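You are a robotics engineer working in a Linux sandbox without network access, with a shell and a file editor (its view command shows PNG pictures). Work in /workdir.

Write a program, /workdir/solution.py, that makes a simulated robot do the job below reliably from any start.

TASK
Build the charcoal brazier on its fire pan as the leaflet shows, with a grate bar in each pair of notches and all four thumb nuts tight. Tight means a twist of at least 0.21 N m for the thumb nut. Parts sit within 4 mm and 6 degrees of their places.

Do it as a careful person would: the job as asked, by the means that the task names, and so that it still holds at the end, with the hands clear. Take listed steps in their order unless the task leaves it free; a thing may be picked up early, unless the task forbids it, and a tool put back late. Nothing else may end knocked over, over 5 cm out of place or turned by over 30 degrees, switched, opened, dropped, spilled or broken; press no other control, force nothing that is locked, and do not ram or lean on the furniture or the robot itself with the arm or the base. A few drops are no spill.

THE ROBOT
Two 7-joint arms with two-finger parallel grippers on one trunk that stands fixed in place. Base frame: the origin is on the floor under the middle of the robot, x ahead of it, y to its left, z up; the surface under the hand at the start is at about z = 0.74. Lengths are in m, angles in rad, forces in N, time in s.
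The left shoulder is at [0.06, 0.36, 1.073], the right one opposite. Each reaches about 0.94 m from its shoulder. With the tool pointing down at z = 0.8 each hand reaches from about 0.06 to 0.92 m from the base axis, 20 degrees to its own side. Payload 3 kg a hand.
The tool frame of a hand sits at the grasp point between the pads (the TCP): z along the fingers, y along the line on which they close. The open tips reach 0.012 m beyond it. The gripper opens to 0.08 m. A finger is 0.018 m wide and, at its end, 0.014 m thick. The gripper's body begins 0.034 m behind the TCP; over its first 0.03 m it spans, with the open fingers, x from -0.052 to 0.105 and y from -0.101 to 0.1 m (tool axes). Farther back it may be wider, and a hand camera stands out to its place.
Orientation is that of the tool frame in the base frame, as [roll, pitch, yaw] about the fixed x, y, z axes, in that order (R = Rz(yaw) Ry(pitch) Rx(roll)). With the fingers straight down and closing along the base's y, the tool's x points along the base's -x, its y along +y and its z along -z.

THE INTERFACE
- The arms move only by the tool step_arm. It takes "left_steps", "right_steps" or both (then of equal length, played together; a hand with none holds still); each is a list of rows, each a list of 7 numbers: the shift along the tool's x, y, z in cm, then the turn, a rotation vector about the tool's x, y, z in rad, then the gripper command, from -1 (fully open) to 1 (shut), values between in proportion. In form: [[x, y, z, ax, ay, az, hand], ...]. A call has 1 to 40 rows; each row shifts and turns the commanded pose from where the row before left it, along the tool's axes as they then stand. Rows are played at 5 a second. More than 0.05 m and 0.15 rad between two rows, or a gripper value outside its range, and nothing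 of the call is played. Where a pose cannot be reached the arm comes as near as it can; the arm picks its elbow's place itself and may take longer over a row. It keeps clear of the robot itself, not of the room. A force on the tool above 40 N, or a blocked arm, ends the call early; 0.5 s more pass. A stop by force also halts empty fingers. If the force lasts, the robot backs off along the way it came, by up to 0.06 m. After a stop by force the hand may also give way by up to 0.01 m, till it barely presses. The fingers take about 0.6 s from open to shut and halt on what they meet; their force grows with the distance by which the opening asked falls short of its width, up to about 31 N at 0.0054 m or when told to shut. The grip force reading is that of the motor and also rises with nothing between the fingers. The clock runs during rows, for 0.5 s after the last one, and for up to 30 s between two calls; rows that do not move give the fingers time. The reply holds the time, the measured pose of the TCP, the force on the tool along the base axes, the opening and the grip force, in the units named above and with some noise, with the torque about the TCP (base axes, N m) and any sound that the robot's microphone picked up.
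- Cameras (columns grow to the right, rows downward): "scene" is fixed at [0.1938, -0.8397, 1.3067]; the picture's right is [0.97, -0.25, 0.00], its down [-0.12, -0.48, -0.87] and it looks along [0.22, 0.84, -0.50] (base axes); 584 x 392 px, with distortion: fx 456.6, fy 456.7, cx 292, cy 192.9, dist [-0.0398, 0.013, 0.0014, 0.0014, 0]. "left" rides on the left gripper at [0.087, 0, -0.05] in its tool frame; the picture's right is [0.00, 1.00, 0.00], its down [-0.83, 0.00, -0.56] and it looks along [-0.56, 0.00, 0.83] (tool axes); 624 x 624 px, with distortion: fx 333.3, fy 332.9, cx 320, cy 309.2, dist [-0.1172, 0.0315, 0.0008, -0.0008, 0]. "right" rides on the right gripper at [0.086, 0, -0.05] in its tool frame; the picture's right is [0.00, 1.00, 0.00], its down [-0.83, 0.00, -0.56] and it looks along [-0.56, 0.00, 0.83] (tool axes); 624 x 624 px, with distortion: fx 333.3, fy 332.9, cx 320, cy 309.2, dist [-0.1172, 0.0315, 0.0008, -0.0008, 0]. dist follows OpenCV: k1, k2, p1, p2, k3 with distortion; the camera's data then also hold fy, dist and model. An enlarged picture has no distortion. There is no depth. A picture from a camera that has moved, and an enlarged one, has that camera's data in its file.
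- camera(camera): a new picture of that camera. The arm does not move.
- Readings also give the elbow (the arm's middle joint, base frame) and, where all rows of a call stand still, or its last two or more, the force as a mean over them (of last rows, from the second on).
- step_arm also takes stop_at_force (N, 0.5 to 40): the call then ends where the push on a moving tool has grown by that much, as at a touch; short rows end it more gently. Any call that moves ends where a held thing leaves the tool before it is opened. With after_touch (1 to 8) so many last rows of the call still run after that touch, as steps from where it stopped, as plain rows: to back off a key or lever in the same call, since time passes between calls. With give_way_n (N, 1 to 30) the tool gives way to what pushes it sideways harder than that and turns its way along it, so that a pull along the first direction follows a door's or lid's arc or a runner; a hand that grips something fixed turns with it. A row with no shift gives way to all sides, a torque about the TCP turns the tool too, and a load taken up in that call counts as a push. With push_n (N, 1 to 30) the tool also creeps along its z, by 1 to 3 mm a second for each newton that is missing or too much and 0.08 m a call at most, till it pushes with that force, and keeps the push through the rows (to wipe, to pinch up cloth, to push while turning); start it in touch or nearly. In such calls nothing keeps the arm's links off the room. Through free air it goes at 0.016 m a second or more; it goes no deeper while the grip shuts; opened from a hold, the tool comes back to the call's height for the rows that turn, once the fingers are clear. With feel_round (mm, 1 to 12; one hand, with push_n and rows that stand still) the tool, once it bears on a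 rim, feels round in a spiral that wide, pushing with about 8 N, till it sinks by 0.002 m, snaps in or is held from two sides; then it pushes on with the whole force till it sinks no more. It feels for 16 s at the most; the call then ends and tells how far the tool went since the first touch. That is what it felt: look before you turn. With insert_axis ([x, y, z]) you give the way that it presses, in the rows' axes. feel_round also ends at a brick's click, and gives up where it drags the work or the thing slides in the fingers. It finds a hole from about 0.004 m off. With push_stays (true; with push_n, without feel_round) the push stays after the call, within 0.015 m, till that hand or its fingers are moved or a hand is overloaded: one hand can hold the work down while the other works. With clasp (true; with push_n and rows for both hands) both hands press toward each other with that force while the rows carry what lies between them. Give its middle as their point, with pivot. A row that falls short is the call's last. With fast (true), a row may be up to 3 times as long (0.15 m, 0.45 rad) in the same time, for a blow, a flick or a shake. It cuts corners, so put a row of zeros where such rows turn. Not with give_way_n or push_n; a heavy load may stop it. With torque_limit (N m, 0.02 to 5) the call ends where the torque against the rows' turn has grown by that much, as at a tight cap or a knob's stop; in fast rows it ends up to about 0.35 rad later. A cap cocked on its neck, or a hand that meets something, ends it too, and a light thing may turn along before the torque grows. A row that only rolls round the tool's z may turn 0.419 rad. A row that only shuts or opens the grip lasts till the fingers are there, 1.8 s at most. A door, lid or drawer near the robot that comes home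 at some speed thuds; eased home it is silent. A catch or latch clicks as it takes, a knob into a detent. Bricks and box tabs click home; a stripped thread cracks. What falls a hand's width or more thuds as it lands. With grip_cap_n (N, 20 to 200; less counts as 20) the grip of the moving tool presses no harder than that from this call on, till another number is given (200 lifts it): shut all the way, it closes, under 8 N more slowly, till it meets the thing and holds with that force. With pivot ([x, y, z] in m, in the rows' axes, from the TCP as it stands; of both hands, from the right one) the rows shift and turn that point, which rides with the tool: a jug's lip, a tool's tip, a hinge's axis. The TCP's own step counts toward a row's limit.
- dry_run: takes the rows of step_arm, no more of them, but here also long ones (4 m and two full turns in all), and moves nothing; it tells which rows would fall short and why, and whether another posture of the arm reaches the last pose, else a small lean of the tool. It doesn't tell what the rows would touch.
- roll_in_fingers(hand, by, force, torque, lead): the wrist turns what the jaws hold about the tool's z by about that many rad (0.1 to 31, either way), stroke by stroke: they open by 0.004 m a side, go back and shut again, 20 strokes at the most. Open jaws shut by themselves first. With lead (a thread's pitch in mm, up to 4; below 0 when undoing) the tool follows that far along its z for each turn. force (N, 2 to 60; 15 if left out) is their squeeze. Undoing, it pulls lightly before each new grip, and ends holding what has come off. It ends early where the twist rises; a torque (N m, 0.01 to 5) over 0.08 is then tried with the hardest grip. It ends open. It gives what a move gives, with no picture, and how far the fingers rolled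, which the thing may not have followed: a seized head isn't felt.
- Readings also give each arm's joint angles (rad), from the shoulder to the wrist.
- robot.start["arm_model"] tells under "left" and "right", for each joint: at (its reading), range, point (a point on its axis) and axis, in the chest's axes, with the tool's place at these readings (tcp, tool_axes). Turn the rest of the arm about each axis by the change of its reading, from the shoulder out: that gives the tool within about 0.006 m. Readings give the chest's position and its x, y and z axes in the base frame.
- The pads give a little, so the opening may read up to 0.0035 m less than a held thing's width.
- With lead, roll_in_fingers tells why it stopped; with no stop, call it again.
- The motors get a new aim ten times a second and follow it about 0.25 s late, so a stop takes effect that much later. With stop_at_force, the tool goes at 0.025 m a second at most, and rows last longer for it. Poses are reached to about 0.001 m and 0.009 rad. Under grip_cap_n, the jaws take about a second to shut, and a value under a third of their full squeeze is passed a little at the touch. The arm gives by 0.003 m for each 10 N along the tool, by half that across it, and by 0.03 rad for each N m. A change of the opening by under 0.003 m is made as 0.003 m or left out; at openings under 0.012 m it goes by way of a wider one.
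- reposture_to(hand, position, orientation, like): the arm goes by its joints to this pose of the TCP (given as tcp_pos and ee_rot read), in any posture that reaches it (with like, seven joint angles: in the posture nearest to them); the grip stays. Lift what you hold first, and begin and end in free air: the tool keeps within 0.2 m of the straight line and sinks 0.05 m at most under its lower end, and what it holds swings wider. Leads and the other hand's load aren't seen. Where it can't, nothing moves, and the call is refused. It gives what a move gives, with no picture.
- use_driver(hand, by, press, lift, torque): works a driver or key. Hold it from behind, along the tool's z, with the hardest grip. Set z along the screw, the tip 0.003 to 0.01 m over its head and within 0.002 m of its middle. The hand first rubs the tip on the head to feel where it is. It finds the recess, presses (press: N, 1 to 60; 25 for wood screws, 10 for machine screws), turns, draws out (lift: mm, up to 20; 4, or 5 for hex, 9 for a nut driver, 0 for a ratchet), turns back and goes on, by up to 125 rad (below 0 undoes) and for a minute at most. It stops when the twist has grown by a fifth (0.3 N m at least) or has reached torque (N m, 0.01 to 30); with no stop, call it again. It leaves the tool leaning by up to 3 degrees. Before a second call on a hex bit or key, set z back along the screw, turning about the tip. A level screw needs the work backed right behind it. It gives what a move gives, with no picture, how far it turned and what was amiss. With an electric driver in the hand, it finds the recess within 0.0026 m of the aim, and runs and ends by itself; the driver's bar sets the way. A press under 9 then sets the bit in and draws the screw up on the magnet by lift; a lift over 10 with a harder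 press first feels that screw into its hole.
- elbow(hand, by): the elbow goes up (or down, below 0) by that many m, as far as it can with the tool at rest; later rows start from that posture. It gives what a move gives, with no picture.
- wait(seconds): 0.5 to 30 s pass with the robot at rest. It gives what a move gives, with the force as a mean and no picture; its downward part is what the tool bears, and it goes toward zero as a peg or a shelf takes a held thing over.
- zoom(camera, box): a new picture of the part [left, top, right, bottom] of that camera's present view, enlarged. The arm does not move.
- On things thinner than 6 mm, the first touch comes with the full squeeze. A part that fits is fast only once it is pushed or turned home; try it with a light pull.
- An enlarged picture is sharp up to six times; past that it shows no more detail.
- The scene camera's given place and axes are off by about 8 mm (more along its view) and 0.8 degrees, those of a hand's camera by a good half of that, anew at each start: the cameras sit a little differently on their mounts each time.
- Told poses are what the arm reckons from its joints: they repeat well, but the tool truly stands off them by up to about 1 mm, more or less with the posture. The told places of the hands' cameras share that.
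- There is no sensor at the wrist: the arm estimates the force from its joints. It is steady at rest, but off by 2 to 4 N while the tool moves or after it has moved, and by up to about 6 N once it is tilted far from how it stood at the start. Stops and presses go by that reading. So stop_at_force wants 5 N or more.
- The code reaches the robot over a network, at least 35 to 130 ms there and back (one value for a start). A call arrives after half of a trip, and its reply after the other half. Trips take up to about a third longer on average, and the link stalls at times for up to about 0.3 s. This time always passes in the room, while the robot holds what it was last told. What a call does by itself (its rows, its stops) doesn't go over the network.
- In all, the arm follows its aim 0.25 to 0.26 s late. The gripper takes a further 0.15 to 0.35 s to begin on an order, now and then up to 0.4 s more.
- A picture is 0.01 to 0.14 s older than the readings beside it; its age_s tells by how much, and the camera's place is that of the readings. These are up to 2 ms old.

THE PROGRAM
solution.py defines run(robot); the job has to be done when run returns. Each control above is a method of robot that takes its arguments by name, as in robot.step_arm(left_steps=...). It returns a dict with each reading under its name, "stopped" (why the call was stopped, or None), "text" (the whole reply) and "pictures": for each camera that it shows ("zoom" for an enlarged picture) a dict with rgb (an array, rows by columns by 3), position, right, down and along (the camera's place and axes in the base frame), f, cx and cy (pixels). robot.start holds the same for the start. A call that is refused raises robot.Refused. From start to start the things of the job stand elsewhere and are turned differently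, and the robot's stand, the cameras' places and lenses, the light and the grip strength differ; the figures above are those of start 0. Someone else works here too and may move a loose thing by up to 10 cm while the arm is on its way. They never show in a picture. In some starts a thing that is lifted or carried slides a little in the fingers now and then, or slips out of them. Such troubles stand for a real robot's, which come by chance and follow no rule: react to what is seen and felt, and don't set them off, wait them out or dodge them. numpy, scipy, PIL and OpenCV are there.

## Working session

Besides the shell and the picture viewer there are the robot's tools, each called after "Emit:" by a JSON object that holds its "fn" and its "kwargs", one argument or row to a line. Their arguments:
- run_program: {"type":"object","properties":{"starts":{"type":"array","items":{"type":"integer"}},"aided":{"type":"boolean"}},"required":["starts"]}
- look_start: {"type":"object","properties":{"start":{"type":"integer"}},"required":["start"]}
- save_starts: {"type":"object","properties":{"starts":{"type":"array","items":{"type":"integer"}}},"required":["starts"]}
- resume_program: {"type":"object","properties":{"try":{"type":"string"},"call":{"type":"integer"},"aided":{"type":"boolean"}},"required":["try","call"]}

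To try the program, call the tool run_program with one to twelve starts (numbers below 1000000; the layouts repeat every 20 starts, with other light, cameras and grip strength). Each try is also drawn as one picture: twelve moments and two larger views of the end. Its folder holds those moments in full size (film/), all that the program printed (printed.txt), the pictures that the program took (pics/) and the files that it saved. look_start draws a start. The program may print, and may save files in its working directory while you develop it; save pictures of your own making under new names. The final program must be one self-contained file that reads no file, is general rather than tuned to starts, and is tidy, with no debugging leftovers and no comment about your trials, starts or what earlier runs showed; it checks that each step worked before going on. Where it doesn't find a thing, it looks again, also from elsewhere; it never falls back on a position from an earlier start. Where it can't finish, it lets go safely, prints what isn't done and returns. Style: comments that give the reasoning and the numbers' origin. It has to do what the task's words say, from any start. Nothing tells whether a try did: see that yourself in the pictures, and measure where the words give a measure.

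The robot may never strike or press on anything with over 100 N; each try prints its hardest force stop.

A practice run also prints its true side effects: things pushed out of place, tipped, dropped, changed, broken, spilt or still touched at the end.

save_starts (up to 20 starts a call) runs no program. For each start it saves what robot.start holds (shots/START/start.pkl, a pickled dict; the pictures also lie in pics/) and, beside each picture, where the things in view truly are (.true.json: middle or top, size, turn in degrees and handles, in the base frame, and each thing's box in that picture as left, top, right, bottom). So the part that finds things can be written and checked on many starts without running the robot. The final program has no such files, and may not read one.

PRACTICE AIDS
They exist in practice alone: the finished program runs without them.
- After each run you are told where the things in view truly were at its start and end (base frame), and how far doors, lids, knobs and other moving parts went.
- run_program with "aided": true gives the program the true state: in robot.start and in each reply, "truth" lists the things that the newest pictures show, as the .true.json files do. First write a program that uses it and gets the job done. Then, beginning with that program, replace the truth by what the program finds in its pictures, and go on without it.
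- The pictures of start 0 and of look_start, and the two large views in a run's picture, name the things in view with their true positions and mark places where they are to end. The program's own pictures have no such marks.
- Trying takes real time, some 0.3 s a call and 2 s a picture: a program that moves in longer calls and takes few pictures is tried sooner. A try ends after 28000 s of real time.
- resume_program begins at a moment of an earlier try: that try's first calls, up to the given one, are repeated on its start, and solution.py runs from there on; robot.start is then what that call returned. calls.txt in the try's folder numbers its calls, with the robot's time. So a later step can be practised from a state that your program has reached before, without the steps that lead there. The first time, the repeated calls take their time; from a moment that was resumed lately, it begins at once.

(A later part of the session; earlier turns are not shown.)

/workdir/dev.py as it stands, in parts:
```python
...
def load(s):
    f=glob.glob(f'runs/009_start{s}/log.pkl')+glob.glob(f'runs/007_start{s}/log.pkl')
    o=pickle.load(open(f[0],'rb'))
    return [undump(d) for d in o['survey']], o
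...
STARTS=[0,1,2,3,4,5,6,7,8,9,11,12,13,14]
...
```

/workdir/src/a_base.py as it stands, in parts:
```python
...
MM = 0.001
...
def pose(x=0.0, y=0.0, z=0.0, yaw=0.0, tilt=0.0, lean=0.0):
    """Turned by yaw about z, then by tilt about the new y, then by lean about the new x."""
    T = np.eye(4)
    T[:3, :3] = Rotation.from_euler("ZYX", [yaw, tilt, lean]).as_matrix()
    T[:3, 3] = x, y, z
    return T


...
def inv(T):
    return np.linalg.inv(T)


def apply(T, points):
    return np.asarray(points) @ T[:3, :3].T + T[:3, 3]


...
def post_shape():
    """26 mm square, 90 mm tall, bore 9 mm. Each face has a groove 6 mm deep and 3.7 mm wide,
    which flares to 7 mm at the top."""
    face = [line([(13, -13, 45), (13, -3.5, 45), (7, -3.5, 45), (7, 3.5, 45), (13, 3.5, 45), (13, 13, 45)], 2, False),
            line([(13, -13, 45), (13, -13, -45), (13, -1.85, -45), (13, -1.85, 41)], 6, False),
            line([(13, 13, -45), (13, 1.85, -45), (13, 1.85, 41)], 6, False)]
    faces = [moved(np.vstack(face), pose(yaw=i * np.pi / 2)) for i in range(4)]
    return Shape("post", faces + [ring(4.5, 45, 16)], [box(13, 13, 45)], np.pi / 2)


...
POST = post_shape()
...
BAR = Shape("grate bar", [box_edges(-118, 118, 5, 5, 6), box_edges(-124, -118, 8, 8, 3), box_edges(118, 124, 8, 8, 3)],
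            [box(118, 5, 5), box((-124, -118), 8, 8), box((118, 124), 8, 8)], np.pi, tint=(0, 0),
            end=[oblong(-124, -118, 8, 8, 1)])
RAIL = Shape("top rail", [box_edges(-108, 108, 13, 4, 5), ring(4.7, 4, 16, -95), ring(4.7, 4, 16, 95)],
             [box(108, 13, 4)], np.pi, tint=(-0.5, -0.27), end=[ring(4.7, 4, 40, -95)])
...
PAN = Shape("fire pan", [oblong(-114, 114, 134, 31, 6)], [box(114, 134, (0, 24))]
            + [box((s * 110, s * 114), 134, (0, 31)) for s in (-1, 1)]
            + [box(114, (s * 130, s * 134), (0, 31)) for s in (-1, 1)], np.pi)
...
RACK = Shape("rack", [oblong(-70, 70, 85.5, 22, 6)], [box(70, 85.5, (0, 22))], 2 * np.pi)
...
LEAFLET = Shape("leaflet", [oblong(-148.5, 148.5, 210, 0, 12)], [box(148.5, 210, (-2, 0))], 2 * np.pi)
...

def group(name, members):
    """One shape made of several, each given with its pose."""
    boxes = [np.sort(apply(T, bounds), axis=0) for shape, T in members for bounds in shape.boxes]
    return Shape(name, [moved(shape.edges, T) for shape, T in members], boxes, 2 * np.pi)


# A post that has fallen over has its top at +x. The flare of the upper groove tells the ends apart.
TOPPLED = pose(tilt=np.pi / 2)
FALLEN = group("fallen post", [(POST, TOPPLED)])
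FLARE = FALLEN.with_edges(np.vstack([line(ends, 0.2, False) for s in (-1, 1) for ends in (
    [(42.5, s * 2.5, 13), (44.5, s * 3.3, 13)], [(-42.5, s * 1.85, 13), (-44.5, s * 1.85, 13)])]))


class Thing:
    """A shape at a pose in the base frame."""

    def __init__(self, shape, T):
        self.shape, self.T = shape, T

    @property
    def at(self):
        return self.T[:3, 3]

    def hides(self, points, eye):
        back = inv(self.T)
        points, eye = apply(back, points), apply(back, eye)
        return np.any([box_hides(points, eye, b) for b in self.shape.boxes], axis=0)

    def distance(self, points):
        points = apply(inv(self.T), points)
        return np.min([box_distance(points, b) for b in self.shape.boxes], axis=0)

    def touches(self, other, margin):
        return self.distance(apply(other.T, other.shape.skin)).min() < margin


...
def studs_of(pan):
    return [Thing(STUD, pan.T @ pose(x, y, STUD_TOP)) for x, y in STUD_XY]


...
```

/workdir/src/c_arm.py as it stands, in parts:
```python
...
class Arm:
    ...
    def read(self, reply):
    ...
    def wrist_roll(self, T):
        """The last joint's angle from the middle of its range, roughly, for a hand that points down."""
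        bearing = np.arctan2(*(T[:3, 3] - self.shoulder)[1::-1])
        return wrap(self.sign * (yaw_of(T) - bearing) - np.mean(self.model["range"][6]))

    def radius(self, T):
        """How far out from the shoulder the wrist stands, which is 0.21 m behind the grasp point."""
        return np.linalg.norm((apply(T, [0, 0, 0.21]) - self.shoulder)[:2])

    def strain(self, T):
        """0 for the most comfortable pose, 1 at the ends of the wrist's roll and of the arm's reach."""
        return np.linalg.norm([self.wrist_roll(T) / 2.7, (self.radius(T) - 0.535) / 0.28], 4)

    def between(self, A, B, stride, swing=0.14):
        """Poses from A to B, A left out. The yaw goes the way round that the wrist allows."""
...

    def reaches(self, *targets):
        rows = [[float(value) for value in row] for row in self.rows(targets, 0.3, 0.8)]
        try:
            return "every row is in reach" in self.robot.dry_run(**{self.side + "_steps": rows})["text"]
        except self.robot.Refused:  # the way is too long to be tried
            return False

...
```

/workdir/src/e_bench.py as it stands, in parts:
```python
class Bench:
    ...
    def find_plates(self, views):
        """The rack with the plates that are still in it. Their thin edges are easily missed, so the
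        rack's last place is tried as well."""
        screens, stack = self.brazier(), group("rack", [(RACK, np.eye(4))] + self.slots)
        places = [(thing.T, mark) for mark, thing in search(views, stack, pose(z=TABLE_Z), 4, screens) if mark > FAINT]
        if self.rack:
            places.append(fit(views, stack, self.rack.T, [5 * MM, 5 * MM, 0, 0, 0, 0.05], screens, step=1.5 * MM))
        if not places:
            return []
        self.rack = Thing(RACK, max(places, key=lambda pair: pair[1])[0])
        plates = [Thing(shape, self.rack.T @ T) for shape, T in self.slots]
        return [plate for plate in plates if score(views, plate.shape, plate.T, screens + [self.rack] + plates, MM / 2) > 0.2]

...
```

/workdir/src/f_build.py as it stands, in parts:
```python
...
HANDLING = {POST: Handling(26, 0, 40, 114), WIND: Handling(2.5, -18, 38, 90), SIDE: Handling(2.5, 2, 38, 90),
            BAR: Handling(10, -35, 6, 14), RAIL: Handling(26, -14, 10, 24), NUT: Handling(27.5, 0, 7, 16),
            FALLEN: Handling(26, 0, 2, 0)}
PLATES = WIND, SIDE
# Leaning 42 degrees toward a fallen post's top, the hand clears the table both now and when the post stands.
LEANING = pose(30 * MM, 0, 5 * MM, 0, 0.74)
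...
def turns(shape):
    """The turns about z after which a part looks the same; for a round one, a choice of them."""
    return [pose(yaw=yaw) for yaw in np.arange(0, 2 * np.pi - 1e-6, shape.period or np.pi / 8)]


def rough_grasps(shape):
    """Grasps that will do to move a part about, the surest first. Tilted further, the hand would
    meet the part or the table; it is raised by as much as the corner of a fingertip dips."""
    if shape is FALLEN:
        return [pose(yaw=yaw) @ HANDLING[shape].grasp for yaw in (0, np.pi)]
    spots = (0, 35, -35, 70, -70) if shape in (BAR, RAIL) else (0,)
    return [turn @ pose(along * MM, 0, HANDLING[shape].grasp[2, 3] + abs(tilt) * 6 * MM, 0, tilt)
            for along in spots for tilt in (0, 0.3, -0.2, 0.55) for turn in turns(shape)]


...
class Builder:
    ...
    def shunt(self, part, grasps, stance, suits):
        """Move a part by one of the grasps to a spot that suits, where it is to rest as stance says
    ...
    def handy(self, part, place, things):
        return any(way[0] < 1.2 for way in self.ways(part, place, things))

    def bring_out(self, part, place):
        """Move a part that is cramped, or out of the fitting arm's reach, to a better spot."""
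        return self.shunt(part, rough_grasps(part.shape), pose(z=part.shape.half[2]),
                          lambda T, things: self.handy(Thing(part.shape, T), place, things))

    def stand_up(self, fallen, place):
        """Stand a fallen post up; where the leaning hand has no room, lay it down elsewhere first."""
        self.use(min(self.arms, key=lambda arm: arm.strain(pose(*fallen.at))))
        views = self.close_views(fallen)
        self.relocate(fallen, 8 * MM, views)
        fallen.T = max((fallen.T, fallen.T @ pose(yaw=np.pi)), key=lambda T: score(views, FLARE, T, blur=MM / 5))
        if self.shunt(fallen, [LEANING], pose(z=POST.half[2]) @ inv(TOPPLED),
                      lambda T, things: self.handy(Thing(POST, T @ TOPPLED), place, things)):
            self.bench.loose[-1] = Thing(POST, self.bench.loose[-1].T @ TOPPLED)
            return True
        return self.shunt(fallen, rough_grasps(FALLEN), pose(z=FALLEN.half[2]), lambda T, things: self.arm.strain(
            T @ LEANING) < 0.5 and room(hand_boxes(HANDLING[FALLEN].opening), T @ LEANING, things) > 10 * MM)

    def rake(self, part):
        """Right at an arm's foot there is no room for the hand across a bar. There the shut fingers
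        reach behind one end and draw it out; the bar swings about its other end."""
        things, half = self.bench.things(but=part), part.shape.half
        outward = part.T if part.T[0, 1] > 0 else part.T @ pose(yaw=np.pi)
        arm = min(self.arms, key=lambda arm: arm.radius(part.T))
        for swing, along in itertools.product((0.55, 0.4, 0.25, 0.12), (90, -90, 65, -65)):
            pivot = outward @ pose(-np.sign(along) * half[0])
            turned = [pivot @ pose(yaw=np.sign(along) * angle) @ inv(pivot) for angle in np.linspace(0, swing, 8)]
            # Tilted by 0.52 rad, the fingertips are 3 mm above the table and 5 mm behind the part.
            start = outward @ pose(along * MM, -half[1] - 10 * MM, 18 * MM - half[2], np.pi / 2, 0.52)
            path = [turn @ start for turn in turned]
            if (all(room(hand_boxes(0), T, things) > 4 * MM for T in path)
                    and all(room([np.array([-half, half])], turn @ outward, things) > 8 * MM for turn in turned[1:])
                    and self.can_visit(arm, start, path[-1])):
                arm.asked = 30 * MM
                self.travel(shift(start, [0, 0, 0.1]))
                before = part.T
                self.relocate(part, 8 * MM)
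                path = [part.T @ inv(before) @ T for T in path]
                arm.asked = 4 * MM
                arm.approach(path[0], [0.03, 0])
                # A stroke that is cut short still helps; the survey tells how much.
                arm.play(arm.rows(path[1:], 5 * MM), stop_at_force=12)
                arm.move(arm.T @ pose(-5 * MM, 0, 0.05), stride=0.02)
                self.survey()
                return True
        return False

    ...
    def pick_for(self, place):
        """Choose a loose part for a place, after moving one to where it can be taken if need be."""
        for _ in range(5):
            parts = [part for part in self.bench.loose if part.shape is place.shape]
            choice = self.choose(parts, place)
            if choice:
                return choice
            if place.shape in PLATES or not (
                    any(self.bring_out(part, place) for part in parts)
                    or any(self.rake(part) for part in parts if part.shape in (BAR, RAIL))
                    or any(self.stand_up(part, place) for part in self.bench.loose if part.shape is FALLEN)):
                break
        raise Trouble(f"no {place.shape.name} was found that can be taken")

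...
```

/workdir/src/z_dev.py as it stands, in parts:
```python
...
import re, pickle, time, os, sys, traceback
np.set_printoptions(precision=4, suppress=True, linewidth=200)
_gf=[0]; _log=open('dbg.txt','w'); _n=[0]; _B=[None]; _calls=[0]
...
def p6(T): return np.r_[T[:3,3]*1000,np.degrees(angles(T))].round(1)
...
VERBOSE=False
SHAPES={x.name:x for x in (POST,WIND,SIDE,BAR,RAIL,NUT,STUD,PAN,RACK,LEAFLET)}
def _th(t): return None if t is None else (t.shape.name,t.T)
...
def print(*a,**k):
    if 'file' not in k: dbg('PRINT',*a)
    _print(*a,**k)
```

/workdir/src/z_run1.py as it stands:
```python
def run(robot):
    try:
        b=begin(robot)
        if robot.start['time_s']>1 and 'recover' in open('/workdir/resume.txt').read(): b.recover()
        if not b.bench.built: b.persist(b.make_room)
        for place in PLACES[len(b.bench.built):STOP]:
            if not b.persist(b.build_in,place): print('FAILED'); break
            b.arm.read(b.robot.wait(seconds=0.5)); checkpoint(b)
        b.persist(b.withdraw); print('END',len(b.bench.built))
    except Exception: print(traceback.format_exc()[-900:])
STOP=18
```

View /workdir/tmp/m.png

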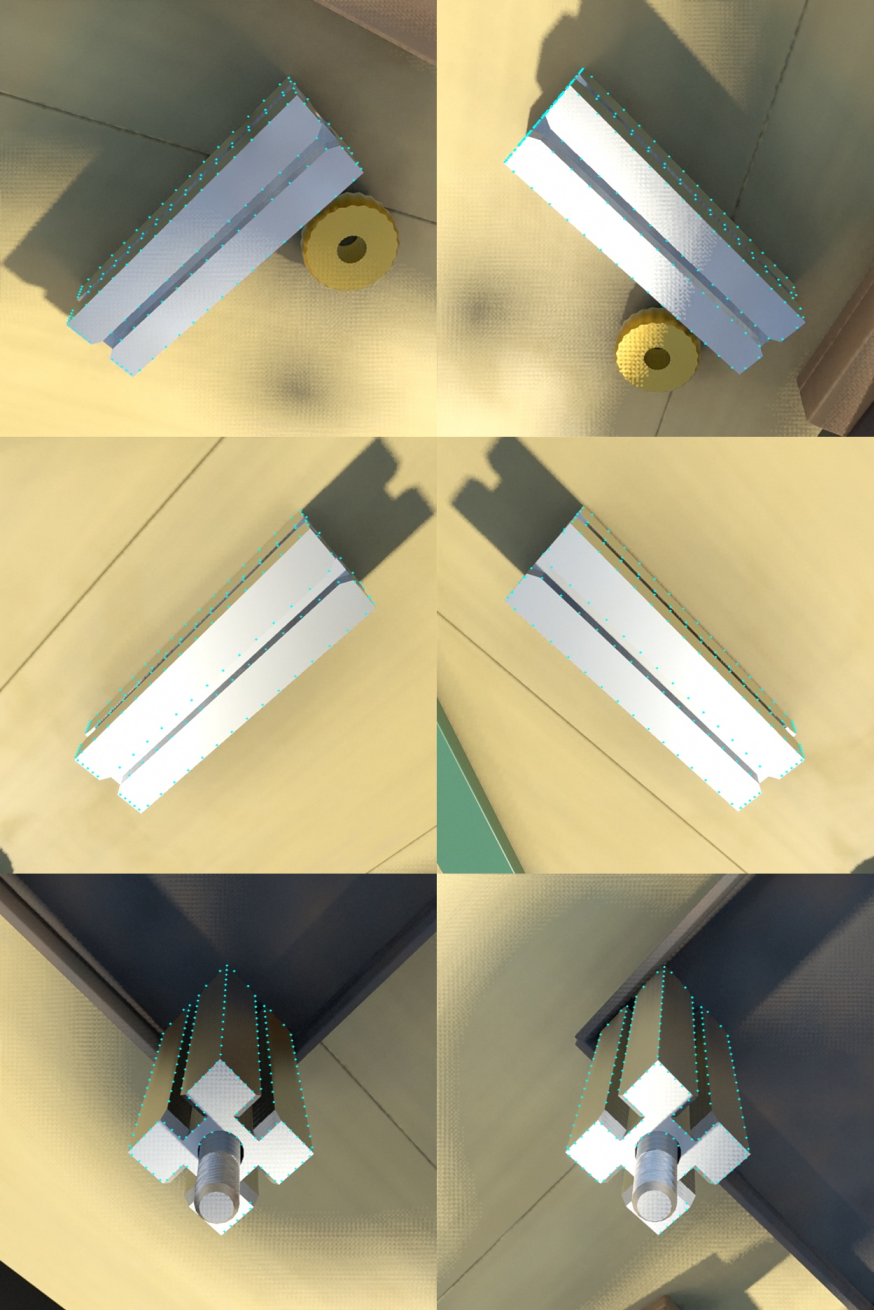

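```bash
cd /workdir && python3 - <<'E'
import re
def sub(f,a,b):
    s=open(f).read(); assert s.count(a)==1,(f,a,s.count(a)); open(f,'w').write(s.replace(a,b))
A='src/a_base.py'; C='src/c_arm.py'; F='src/f_build.py'
sub(A,'which flares to 7 mm at the top."""','which flares to 7 mm at both ends."""')
sub(A,'def group(name, members):','def group(name, members, period):')
sub(A,'for shape, T in members], boxes, 2 * np.pi)','for shape, T in members], boxes, period)')
s=open(A).read()
i=s.index('# A post that has fallen over'); j=s.index('class Thing:')
s=s[:i]+'''TOPPLED = pose(tilt=np.pi / 2)
FALLEN = group("fallen post", [(POST, TOPPLED)], np.pi)


'''+s[j:]
open(A,'w').write(s)
sub('src/e_bench.py','+ self.slots)','+ self.slots, RACK.period)')
sub(C,'''    def strain(self, T):
        """0 for the most comfortable pose, 1 at the ends of the wrist's roll and of the arm's reach."""
        return np.linalg.norm([self.wrist_roll(T) / 2.7, (self.radius(T) - 0.535) / 0.28], 4)
''','''    def crowds(self, T):
        """Whether the wrist could brush the other arm's shoulder, which the dry run does not always tell.
        Their housings stand out by 0.11 and 0.15 m."""
        return np.linalg.norm(apply(T, [0, 0, 0.21])[:2] - self.shoulder[:2] * [1, -1]) < 0.28

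    def strain(self, T):
        """0 for the most comfortable pose, 1 at the ends of the wrist's roll and of the arm's reach."""
        return np.linalg.norm([self.wrist_roll(T) / 2.7, (self.radius(T) - 0.535) / 0.28, 2 * self.crowds(T)], 4)
''')
sub(C,'''    def reaches(self, *targets):
''','''    def reaches(self, *targets):
        if any(self.crowds(T) for A, B in zip(targets, targets[1:] + targets[-1:]) for T in self.between(A, B, 0.03)):
            return False
''')
sub(F,'''    if shape is FALLEN:
        return [pose(yaw=yaw) @ HANDLING[shape].grasp for yaw in (0, np.pi)]
''','')
sub(F,"toward a fallen post's top,","toward one end of a fallen post,")
s=open(F).read()
i=s.index('        """Stand a fallen post up;'); j=s.index('        return self.shunt(fallen, rough_grasps')
s=s[:i]+'''        """Stand a fallen post on either end; where the leaning hand has no room, lay it down elsewhere first."""
        for turn in turns(FALLEN):
            fallen.T = fallen.T @ turn
            if self.shunt(fallen, [LEANING], pose(z=POST.half[2]) @ inv(TOPPLED),
                          lambda T, things: self.handy(Thing(POST, T @ TOPPLED), place, things)):
                self.bench.loose[-1] = Thing(POST, self.bench.loose[-1].T @ TOPPLED)
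                return True
'''+s[j:]
open(F,'w').write(s)
sub(F,"itertools.product((0.55, 0.4, 0.25, 0.12), (90, -90, 65, -65)):","itertools.product((0.55, 0.4, 0.25, 0.12), np.array([0.73, -0.73, 0.52, -0.52]) * half[0]):")
sub(F,"outward @ pose(along * MM, -half[1]","outward @ pose(along, -half[1]")
sub(F,'''            if place.shape in PLATES or not (
                    any(self.bring_out(part, place) for part in parts)
                    or any(self.rake(part) for part in parts if part.shape in (BAR, RAIL))
                    or any(self.stand_up(part, place) for part in self.bench.loose if part.shape is FALLEN)):
''','''            fallen = [part for part in self.bench.loose if part.shape is FALLEN]
            if place.shape in PLATES or not (
                    any(self.bring_out(part, place) for part in parts)
                    or any(self.stand_up(part, place) for part in fallen)
                    or any(self.rake(part) for part in parts + fallen if part.shape in (BAR, RAIL, FALLEN))):
''')
sub('src/z_dev.py','STUD,PAN,RACK,LEAFLET)}','STUD,PAN,RACK,LEAFLET,FALLEN)}')
sub('dev.py','STUD,PAN,RACK,LEAFLET)}','STUD,PAN,RACK,LEAFLET,FALLEN)}')
sub('src/z_dev.py',"np.set_printoptions(precision=4","import warnings; warnings.simplefilter('ignore')\nnp.set_printoptions(precision=4")
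E
grep -n "FLARE" src/*.py; ./build.sh "src/z_dev.py src/z_run1.py"; echo "" > resume.txt
cat > tmp/t2.py <<'E'
from dev import *
for s in STARTS:
    try:
        V,o=load(s); print(s,[k for k in o], end=' ')
        p=o.get('pan'); p=p if isinstance(p,np.ndarray) else p[0]
        st=np.array([t.at for t in studs_of(Thing(PAN,p))])
        print(p6(p)[[0,1,3]], np.hypot(st[:,0]-.06,st[:,1]-.36).min().round(3), np.hypot(st[:,0]-.06,st[:,1]+.36).min().round(3))
    except Exception as e: print('err',e)
E
./py tmp/t2.py
```

```text
1680 solution.py
0 ['survey', 'cal', 'model', 'truth'] err 'NoneType' object is not subscriptable
1 ['survey', 'cal', 'model', 'truth'] err 'NoneType' object is not subscriptable
2 ['survey', 'cal', 'model', 'truth'] err 'NoneType' object is not subscriptable
3 ['survey', 'cal', 'model', 'truth'] err 'NoneType' object is not subscriptable
4 ['survey', 'cal', 'model', 'truth'] err 'NoneType' object is not subscriptable
5 ['survey', 'cal', 'model', 'truth'] err 'NoneType' object is not subscriptable
6 ['survey', 'cal', 'model', 'truth'] err 'NoneType' object is not subscriptable
7 ['survey', 'cal', 'model', 'truth'] err 'NoneType' object is not subscriptable
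8 ['survey', 'cal', 'model', 'truth'] err 'NoneType' object is not subscriptable
9 ['survey', 'cal', 'model', 'truth'] err 'NoneType' object is not subscriptable
11 ['survey', 'cal', 'model', 'truth'] err 'NoneType' object is not subscriptable
12 ['survey', 'cal', 'model', 'truth'] err 'NoneType' object is not subscriptable
13 ['survey', 'cal', 'model', 'truth'] err 'NoneType' object is not subscriptable
14 ['survey', 'cal', 'model', 'truth'] err 'NoneType' object is not subscriptable
```

Emit:
{"fn": "run_program", "kwargs": {
  "starts": [0,1,3,4,6,11,13,14],
  "aided": true
}}

```text
start 0: the program ran to its end; ended at 1577 s after 1200 calls; force stops 0; side effects: none; picture: runs/026_start0/film.png
truly, at the start (base frame, m): grooved post middle [0.567, 0.14, 0.785], turned 36.0 degrees; grate bar middle [0.229, 0.398, 0.748], turned -96.0 degrees; grooved post middle [0.301, -0.309, 0.785], turned -7.0 degrees; grate bar middle [0.291, 0.395, 0.748], turned -95.0 degrees; grooved post middle [0.252, -0.365, 0.785], turned 140.0 degrees; grate bar middle [0.352, 0.353, 0.748], turned -90.0 degrees; grooved post middle [0.335, -0.214, 0.785], turned -68.0 degrees; grate bar middle [0.394, 0.363, 0.748], turned -89.0 degrees; vented wind plate middle [0.498, -0.237, 0.791], turned -81.0 degrees; notched side plate middle [0.409, -0.25, 0.791], turned -81.0 degrees; top rail middle [0.443, 0.331, 0.744], turned -94.0 degrees; vented wind plate middle [0.543, -0.23, 0.791], turned -81.0 degrees; notched side plate middle [0.454, -0.243, 0.791], turned -81.0 degrees; top rail middle [0.513, 0.37, 0.744], turned -79.0 degrees; thumb nut middle [0.572, 0.034, 0.747], turned 57.0 degrees; thumb nut middle [0.335, -0.141, 0.747], turned 145.0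 degrees
truly, at the end (base frame, m): grooved post middle [0.495, 0.175, 0.809], turned -1.0 degrees; grate bar middle [0.42, 0.06, 0.845], turned 90.0 degrees; grooved post middle [0.305, -0.055, 0.809], turned -90.0 degrees; grate bar middle [0.46, 0.06, 0.845], turned 90.0 degrees; grooved post middle [0.495, -0.055, 0.809], turned 180.0 degrees; grate bar middle [0.371, 0.402, 0.748], turned -90.0 degrees; grooved post middle [0.305, 0.175, 0.809], turned 1.0 degrees; grate bar middle [0.394, 0.363, 0.748], turned -89.0 degrees; vented wind plate middle [0.305, 0.06, 0.807], turned -90.0 degrees; notched side plate middle [0.4, -0.055, 0.807], turned -180.0 degrees; top rail middle [0.443, 0.331, 0.744], turned -94.0 degrees; vented wind plate middle [0.496, 0.06, 0.807], turned -90.0 degrees; notched side plate middle [0.4, 0.176, 0.807], turned 0.0 degrees; thumb nut middle [0.572, 0.034, 0.747], turned 57.0 degrees; thumb nut middle [0.335, -0.141, 0.747], turned 145.0 degrees
Setback: the grate bar is no longer where it was.
Setback: the grate bar slipped out of the fingers.
Setback: no grate bar was found that can be taken.
Setback: no grate bar was found that can be taken.
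Setback: no grate bar was found that can be taken.
Setback: no grate bar was found that can be taken.
Setback: no grate bar was found that can be taken.
Setback: no grate bar was found that can be taken.
Setback: no grate bar was found that can be taken.
Setback: no grate bar was found that can be taken.
FAILED
END 10

start 1: the program ran to its end; ended at 1239 s after 984 calls; force stops 0; side effects: brazier vented is still touched; picture: runs/026_start1/film.png
truly, at the start (base frame, m): grooved post middle [0.4, -0.129, 0.785], turned -32.0 degrees; grate bar middle [0.293, 0.426, 0.748], turned -84.0 degrees; grooved post middle [0.393, -0.263, 0.785], turned 95.0 degrees; grate bar middle [0.338, 0.405, 0.748], turned -90.0 degrees; grooved post middle [0.406, -0.359, 0.785], turned -45.0 degrees; grate bar middle [0.387, 0.39, 0.748], turned 93.0 degrees; grooved post middle [0.313, -0.241, 0.785], turned -63.0 degrees; grate bar middle [0.43, 0.422, 0.748], turned -88.0 degrees; vented wind plate middle [0.556, -0.218, 0.791], turned -89.0 degrees; notched side plate middle [0.466, -0.219, 0.791], turned -89.0 degrees; top rail middle [0.478, 0.408, 0.744], turned -94.0 degrees; vented wind plate middle [0.601, -0.217, 0.791], turned -89.0 degrees; notched side plate middle [0.511, -0.218, 0.791], turned -89.0 degrees; top rail middle [0.654, 0.467, 0.744], turned 142.0 degrees; thumb nut middle [0.602, 0.273, 0.747], turned -60.0 degrees; thumb nut middle [0.601, 0.119, 0.747], turned -126.0 degrees
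truly, at the end (base frame, m): grooved post middle [0.544, 0.225, 0.809], turned 0.0 degrees; grate bar middle [0.293, 0.426, 0.748], turned -84.0 degrees; grooved post middle [0.544, -0.005, 0.809], turned 90.0 degrees; grate bar middle [0.338, 0.405, 0.748], turned -90.0 degrees; grooved post middle [0.355, -0.005, 0.809], turned 0.0 degrees; grate bar middle [0.387, 0.39, 0.748], turned 93.0 degrees; grooved post middle [0.355, 0.226, 0.809], turned 0.0 degrees; grate bar middle [0.43, 0.422, 0.748], turned -88.0 degrees; vented wind plate middle [0.559, -0.219, 0.809], turned -90.0 degrees; notched side plate middle [0.466, -0.218, 0.791], turned -90.0 degrees; top rail middle [0.478, 0.408, 0.744], turned -94.0 degrees; vented wind plate middle [0.545, 0.111, 0.807], turned -90.0 degrees; notched side plate middle [0.511, -0.218, 0.791], turned -90.0 degrees; top rail middle [0.654, 0.467, 0.744], turned 142.0 degrees; thumb nut middle [0.609, 0.359, 0.747], turned -151.0 degrees; thumb nut middle [0.551, 0.329, 0.747], turned 143.0 degrees
Setback: the vented wind plate has slid in the fingers.
Setback: the right arm was stopped: stopped in row 3 (right hand): the force on the tool changed by as much as was asked.
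Setback: the right arm was stopped: stopped in row 3 (right hand): the force on the tool changed by as much as was asked.
Setback: the right arm was stopped: stopped in row 3 (right hand): the force on the tool changed by as much as was asked.
Setback: the right arm was stopped: stopped in row 3 (right hand): the force on the tool changed by as much as was asked.
Setback: the right arm was stopped: stopped in row 3 (right hand): the force on the tool changed by as much as was asked.
Setback: the right arm was stopped: stopped in row 3 (right hand): the force on the tool changed by as much as was asked.
Setback: the right arm was stopped: stopped in row 3 (right hand): the force on the tool changed by as much as was asked.
FAILED
Setback: the right arm was stopped: stopped in row 3 (right hand): the force on the tool changed by as much as was asked.
Setback: the right arm was stopped: stopped in row 3 (right hand): the force on the tool changed by as much as was asked.
Setback: the right arm was stopped: stopped in row 3 (right hand): the force on the tool changed by as much as was asked.
Setback: the right arm was stopped: stopped in row 3 (right hand): the force on the tool changed by as much as was asked.
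Setback: the right arm was stopped: stopped in row 3 (right hand): the force on the tool changed by as much as was asked.
Setback: the right arm was stopped: stopped in row 3 (right hand): the force on the tool changed by as much as was asked.
Setback: the right arm was stopped: stopped in row 3 (right hand): the force on the tool changed by as much as was asked.
Setback: the right arm was stopped: stopped in row 3 (right hand): the force on the tool changed by as much as was asked.
END 5

start 3: the program ran to its end; ended at 2270 s after 1203 calls; force stops 0; side effects: none; picture: runs/026_start3/film.png
truly, at the start (base frame, m): grooved post middle [0.674, -0.196, 0.785], turned -89.0 degrees; grate bar middle [0.277, 0.466, 0.748], turned -90.0 degrees; grooved post middle [0.45, -0.109, 0.785], turned 99.0 degrees; grate bar middle [0.339, 0.411, 0.748], turned -95.0 degrees; grooved post middle [0.384, -0.115, 0.785], turned -60.0 degrees; grate bar middle [0.391, 0.359, 0.748], turned -94.0 degrees; grooved post middle [0.454, -0.452, 0.785], turned -132.0 degrees; grate bar middle [0.441, 0.366, 0.748], turned -85.0 degrees; vented wind plate middle [0.494, -0.262, 0.791], turned -78.0 degrees; notched side plate middle [0.407, -0.282, 0.791], turned -78.0 degrees; top rail middle [0.493, 0.425, 0.744], turned 88.0 degrees; vented wind plate middle [0.538, -0.252, 0.791], turned -78.0 degrees; notched side plate middle [0.45, -0.272, 0.791], turned -78.0 degrees; top rail middle [0.56, 0.385, 0.744], turned -86.0 degrees; thumb nut middle [0.568, 0.238, 0.747], turned 118.0 degrees; thumb nut middle [0.598, 0.027, 0.747], turned -62.0 degrees
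truly, at the end (base frame, m): grooved post middle [0.353, 0.175, 0.809], turned -89.0 degrees; grate bar middle [0.388, 0.06, 0.845], turned 90.0 degrees; grooved post middle [0.543, 0.175, 0.809], turned 180.0 degrees; grate bar middle [0.428, 0.06, 0.845], turned -90.0 degrees; grooved post middle [0.354, -0.055, 0.809], turned -90.0 degrees; grate bar middle [0.508, 0.059, 0.845], turned -90.0 degrees; grooved post middle [0.544, -0.055, 0.809], turned -90.0 degrees; grate bar middle [0.468, 0.06, 0.845], turned -90.0 degrees; vented wind plate middle [0.354, 0.059, 0.807], turned -90.0 degrees; notched side plate middle [0.449, -0.055, 0.807], turned -180.0 degrees; top rail middle [0.448, 0.174, 0.858], turned -180.0 degrees; vented wind plate middle [0.544, 0.06, 0.807], turned -90.0 degrees; notched side plate middle [0.448, 0.176, 0.807], turned 0.0 degrees; top rail middle [0.449, -0.055, 0.858], turned 180.0 degrees; thumb nut middle [0.543, 0.175, 0.869], turned -15.0 degrees; thumb nut middle [0.353, 0.174, 0.869], turned -168.0 degrees
Setback: the grate bar is no longer where it was.
END 18

start 4: the program ran to its end; ended at 3735 s after 1920 calls; force stops 0; side effects: none; picture: runs/026_start4/film.png
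truly, at the start (base frame, m): grooved post middle [0.312, -0.047, 0.785], turned 172.0 degrees; grate bar middle [0.223, 0.329, 0.748], turned -86.0 degrees; grooved post middle [0.261, -0.038, 0.785], turned 156.0 degrees; grate bar middle [0.281, 0.478, 0.748], turned -88.0 degrees; grooved post middle [0.249, 0.04, 0.785], turned 54.0 degrees; grate bar middle [0.335, 0.468, 0.748], turned -88.0 degrees; grooved post middle [0.417, -0.268, 0.785], turned -62.0 degrees; grate bar middle [0.38, 0.438, 0.748], turned -87.0 degrees; vented wind plate middle [0.508, -0.132, 0.791], turned -114.0 degrees; notched side plate middle [0.426, -0.095, 0.791], turned -114.0 degrees; top rail middle [0.435, 0.573, 0.744], turned -88.0 degrees; vented wind plate middle [0.549, -0.151, 0.791], turned -114.0 degrees; notched side plate middle [0.467, -0.114, 0.791], turned -114.0 degrees; top rail middle [0.637, 0.548, 0.744], turned -22.0 degrees; thumb nut middle [0.479, 0.374, 0.747], turned -45.0 degrees; thumb nut middle [0.33, -0.233, 0.747], turned -57.0 degrees
truly, at the end (base frame, m): grooved post middle [0.496, 0.045, 0.809], turned -90.0 degrees; grate bar middle [0.341, 0.16, 0.845], turned -90.0 degrees; grooved post middle [0.306, 0.044, 0.809], turned 179.0 degrees; grate bar middle [0.38, 0.159, 0.845], turned -90.0 degrees; grooved post middle [0.305, 0.274, 0.809], turned 90.0 degrees; grate bar middle [0.42, 0.16, 0.845], turned -90.0 degrees; grooved post middle [0.496, 0.275, 0.809], turned 2.0 degrees; grate bar middle [0.461, 0.16, 0.845], turned -90.0 degrees; vented wind plate middle [0.306, 0.159, 0.807], turned -90.0 degrees; notched side plate middle [0.401, 0.275, 0.807], turned 0.0 degrees; top rail middle [0.4, 0.275, 0.858], turned -180.0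 degrees; vented wind plate middle [0.496, 0.16, 0.807], turned -90.0 degrees; notched side plate middle [0.401, 0.044, 0.807], turned 0.0 degrees; top rail middle [0.401, 0.045, 0.858], turned 0.0 degrees; thumb nut middle [0.479, 0.374, 0.747], turned -45.0 degrees; thumb nut middle [0.33, -0.233, 0.747], turned -57.0 degrees
Setback: the left arm could not reach where it was sent.
Setback: no thumb nut was found that can be taken.
Setback: no thumb nut was found that can be taken.
Setback: no thumb nut was found that can be taken.
Setback: no thumb nut was found that can be taken.
Setback: no thumb nut was found that can be taken.
Setback: no thumb nut was found that can be taken.
Setback: no thumb nut was found that can be taken.
Setback: no thumb nut was found that can be taken.
FAILED
END 14

start 6: the program ran to its end; ended at 2504 s after 1470 calls; force stops 1, the hardest at 40 N; side effects: none; picture: runs/026_start6/film.png
truly, at the start (base frame, m): grooved post middle [0.26, -0.298, 0.785], turned 150.0 degrees; grate bar middle [0.225, 0.128, 0.748], turned -85.0 degrees; grooved post middle [0.239, -0.388, 0.785], turned -40.0 degrees; grate bar middle [0.284, 0.306, 0.748], turned -92.0 degrees; grooved post middle [0.391, -0.428, 0.785], turned 98.0 degrees; grate bar middle [0.324, 0.29, 0.748], turned -92.0 degrees; grooved post middle [0.549, -0.458, 0.785], turned 18.0 degrees; grate bar middle [0.369, 0.296, 0.748], turned -89.0 degrees; vented wind plate middle [0.477, -0.313, 0.791], turned -98.0 degrees; notched side plate middle [0.388, -0.301, 0.791], turned -98.0 degrees; top rail middle [0.433, 0.245, 0.744], turned -92.0 degrees; vented wind plate middle [0.522, -0.319, 0.791], turned -98.0 degrees; notched side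 plate middle [0.432, -0.307, 0.791], turned -98.0 degrees; top rail middle [0.537, 0.359, 0.744], turned 60.0 degrees; thumb nut middle [0.531, 0.161, 0.747], turned 156.0 degrees; thumb nut middle [0.33, -0.54, 0.747], turned 109.0 degrees
truly, at the end (base frame, m): grooved post middle [0.494, -0.156, 0.809], turned -180.0 degrees; grate bar middle [0.339, -0.039, 0.845], turned -90.0 degrees; grooved post middle [0.304, -0.155, 0.809], turned 0.0 degrees; grate bar middle [0.379, -0.041, 0.845], turned -90.0 degrees; grooved post middle [0.304, 0.075, 0.809], turned 90.0 degrees; grate bar middle [0.419, -0.041, 0.845], turned -90.0 degrees; grate bar middle [0.46, -0.041, 0.845], turned -90.0 degrees; vented wind plate middle [0.303, -0.041, 0.807], turned -90.0 degrees; notched side plate middle [0.399, -0.156, 0.807], turned -180.0 degrees; top rail middle [0.398, -0.155, 0.858], turned -180.0 degrees; vented wind plate middle [0.495, -0.04, 0.807], turned -90.0 degrees; notched side plate middle [0.399, 0.075, 0.807], turned 0.0 degrees; top rail middle [0.4, 0.074, 0.858], turned 180.0 degrees; thumb nut middle [0.494, -0.155, 0.869], turned 158.0 degrees; thumb nut middle [0.304, 0.075, 0.869], turned -117.0 degrees; thumb nut middle [0.304, -0.155, 0.869], turned -87.0 degrees
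Setback: the right arm was stopped: stopped in row 3 (right hand): the force on the tool changed by as much as was asked.
Setback: the right arm was stopped: stopped in row 6 (right hand): the force on the tool passed its limit at 40 N (the readings are from after the stop).
END 18

start 11: the program ran to its end; ended at 2135 s after 1517 calls; force stops 10, the hardest at 137 N; side effects: none; picture: runs/026_start11/film.png
truly, at the start (base frame, m): grooved post middle [0.595, 0.03, 0.785], turned 28.0 degrees; grate bar middle [0.241, 0.198, 0.748], turned 86.0 degrees; grooved post middle [0.48, -0.109, 0.785], turned 20.0 degrees; grate bar middle [0.291, 0.381, 0.748], turned -93.0 degrees; grooved post middle [0.393, -0.387, 0.785], turned -85.0 degrees; grate bar middle [0.34, 0.386, 0.748], turned -90.0 degrees; grooved post middle [0.336, -0.332, 0.785], turned 148.0 degrees; grate bar middle [0.378, 0.356, 0.748], turned -89.0 degrees; vented wind plate middle [0.512, -0.252, 0.791], turned -101.0 degrees; notched side plate middle [0.423, -0.235, 0.791], turned -101.0 degrees; top rail middle [0.427, 0.358, 0.744], turned -92.0 degrees; vented wind plate middle [0.556, -0.26, 0.791], turned -101.0 degrees; notched side plate middle [0.468, -0.243, 0.791], turned -101.0 degrees; top rail middle [0.502, 0.359, 0.744], turned -76.0 degrees; thumb nut middle [0.602, 0.25, 0.747], turned -171.0 degrees; thumb nut middle [0.335, -0.145, 0.747], turned -28.0 degrees
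truly, at the end (base frame, m): grooved post middle [0.493, 0.175, 0.809], turned 1.0 degrees; grate bar middle [0.458, 0.059, 0.845], turned 90.0 degrees; grooved post middle [0.495, -0.056, 0.809], turned 1.0 degrees; notched side plate middle [0.399, -0.056, 0.807], turned -180.0 degrees; vented wind plate middle [0.494, 0.06, 0.807], turned -90.0 degrees; notched side plate middle [0.398, 0.174, 0.807], turned 0.0 degrees; top rail middle [0.4, -0.056, 0.858], turned -180.0 degrees; thumb nut middle [0.492, 0.175, 0.869], turned 107.0 degrees; thumb nut middle [0.494, -0.055, 0.869], turned 14.0 degrees; thumb nut middle [0.263, -0.234, 0.747], turned -103.0 degrees; slice board middle [0.385, 1.0, 0.746], turned -90.0 degrees
Setback: the top rail slipped out of the fingers.
Setback: the right arm was stopped: stopped in row 6 (right hand): the force on the tool passed its limit at 89 N (the readings are from after the stop).
Setback: the right arm was stopped: stopped in row 7 (right hand): the force on the tool passed its limit at 40 N (the readings are from after the stop).
Setback: the right arm was stopped: stopped in row 7 (right hand): the force on the tool passed its limit at 102 N (the readings are from after the stop).
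Setback: the right arm was stopped: stopped in row 6 (right hand): the force on the tool passed its limit at 78 N (the readings are from after the stop).
Setback: the right arm was stopped: stopped in row 1 (right hand): the force on the tool passed its limit at 97 N (the readings are from after the stop).
Setback: the right arm was stopped: stopped in row 1 (right hand): the force on the tool passed its limit at 40 N (the readings are from after the stop).
Setback: the right arm was stopped: stopped in row 1 (right hand): the force on the tool passed its limit at 40 N (the readings are from after the stop).
Setback: the right arm was stopped: stopped in row 6 (right hand): the force on the tool passed its limit at 137 N (the readings are from after the stop).
FAILED
END 17

start 13: the program ran to its end; ended at 2328 s after 1489 calls; force stops 0; side effects: none; picture: runs/026_start13/film.png
truly, at the start (base frame, m): grooved post middle [0.541, -0.424, 0.785], turned -24.0 degrees; grate bar middle [0.245, 0.259, 0.748], turned -86.0 degrees; grooved post middle [0.323, -0.416, 0.785], turned -91.0 degrees; grate bar middle [0.297, 0.302, 0.748], turned -87.0 degrees; grooved post middle [0.485, -0.401, 0.785], turned 146.0 degrees; grate bar middle [0.342, 0.298, 0.748], turned -92.0 degrees; grooved post middle [0.533, -0.281, 0.785], turned 175.0 degrees; grate bar middle [0.39, 0.298, 0.748], turned -91.0 degrees; vented wind plate middle [0.391, -0.258, 0.791], turned -97.0 degrees; notched side plate middle [0.301, -0.248, 0.791], turned -97.0 degrees; top rail middle [0.442, 0.305, 0.744], turned 89.0 degrees; vented wind plate middle [0.436, -0.263, 0.791], turned -97.0 degrees; notched side plate middle [0.346, -0.253, 0.791], turned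 -97.0 degrees; top rail middle [0.597, 0.362, 0.744], turned 88.0 degrees; thumb nut middle [0.58, -0.03, 0.747], turned 56.0 degrees; thumb nut middle [0.557, -0.13, 0.747], turned 19.0 degrees
truly, at the end (base frame, m): grooved post middle [0.494, 0.125, 0.809], turned 89.0 degrees; grate bar middle [0.38, 0.01, 0.845], turned -90.0 degrees; grooved post middle [0.304, -0.106, 0.809], turned -91.0 degrees; grate bar middle [0.339, 0.009, 0.845], turned -90.0 degrees; grooved post middle [0.495, -0.105, 0.809], turned 180.0 degrees; grate bar middle [0.459, 0.011, 0.845], turned -90.0 degrees; grate bar middle [0.42, 0.009, 0.845], turned -90.0 degrees; vented wind plate middle [0.304, 0.009, 0.807], turned -90.0 degrees; notched side plate middle [0.399, -0.105, 0.807], turned -180.0 degrees; top rail middle [0.4, 0.125, 0.858], turned 180.0 degrees; vented wind plate middle [0.495, 0.01, 0.807], turned -90.0 degrees; notched side plate middle [0.4, 0.126, 0.807], turned 0.0 degrees; top rail middle [0.399, -0.105, 0.858], turned 0.0 degrees; thumb nut middle [0.494, -0.106, 0.869], turned -56.0 degrees; thumb nut middle [0.58, 0.105, 0.747], turned -46.0 degrees; thumb nut middle [0.495, 0.124, 0.869], turned -179.0 degrees
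Setback: the grate bar is no longer where it was.
Setback: no thumb nut was found that can be taken.
Setback: no thumb nut was found that can be taken.
Setback: no thumb nut was found that can be taken.
Setback: no thumb nut was found that can be taken.
Setback: no thumb nut was found that can be taken.
Setback: no thumb nut was found that can be taken.
Setback: no thumb nut was found that can be taken.
Setback: no thumb nut was found that can be taken.
FAILED
END 17

start 14: the program ran to its end; ended at 2147 s after 1213 calls; force stops 0; side effects: none; picture: runs/026_start14/film.png
truly, at the start (base frame, m): grooved post middle [0.227, -0.201, 0.785], turned 144.0 degrees; grate bar middle [0.238, 0.266, 0.748], turned -78.0 degrees; grooved post middle [0.37, -0.237, 0.785], turned -11.0 degrees; grate bar middle [0.298, 0.374, 0.748], turned 88.0 degrees; grooved post middle [0.562, -0.136, 0.785], turned 11.0 degrees; grate bar middle [0.338, 0.308, 0.748], turned -88.0 degrees; grooved post middle [0.308, -0.337, 0.785], turned -158.0 degrees; grate bar middle [0.384, 0.286, 0.748], turned 87.0 degrees; vented wind plate middle [0.562, -0.319, 0.791], turned -106.0 degrees; notched side plate middle [0.476, -0.294, 0.791], turned -106.0 degrees; top rail middle [0.439, 0.328, 0.744], turned -87.0 degrees; vented wind plate middle [0.606, -0.331, 0.791], turned -106.0 degrees; notched side plate middle [0.519, -0.306, 0.791], turned -106.0 degrees; top rail middle [0.535, 0.303, 0.744], turned -89.0 degrees; thumb nut middle [0.552, 0.078, 0.747], turned -84.0 degrees; thumb nut middle [0.475, -0.165, 0.747], turned -71.0 degrees
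truly, at the end (base frame, m): grooved post middle [0.304, -0.105, 0.809], turned 180.0 degrees; grate bar middle [0.339, 0.008, 0.845], turned -90.0 degrees; grooved post middle [0.494, 0.125, 0.809], turned 0.0 degrees; grate bar middle [0.379, 0.009, 0.845], turned -90.0 degrees; grooved post middle [0.304, 0.126, 0.809], turned 89.0 degrees; grate bar middle [0.419, 0.01, 0.845], turned -90.0 degrees; grooved post middle [0.494, -0.105, 0.809], turned -91.0 degrees; grate bar middle [0.459, 0.01, 0.845], turned 90.0 degrees; vented wind plate middle [0.304, 0.01, 0.807], turned -90.0 degrees; notched side plate middle [0.399, -0.105, 0.807], turned -180.0 degrees; top rail middle [0.398, -0.105, 0.858], turned 180.0 degrees; vented wind plate middle [0.494, 0.01, 0.807], turned -90.0 degrees; notched side plate middle [0.399, 0.125, 0.807], turned 0.0 degrees; top rail middle [0.399, 0.125, 0.858], turned 0.0 degrees; thumb nut middle [0.494, -0.105, 0.869], turned 10.0 degrees; thumb nut middle [0.304, -0.105, 0.869], turned -118.0 degrees
Setback: no thumb nut was found that can be taken.
END 18
```

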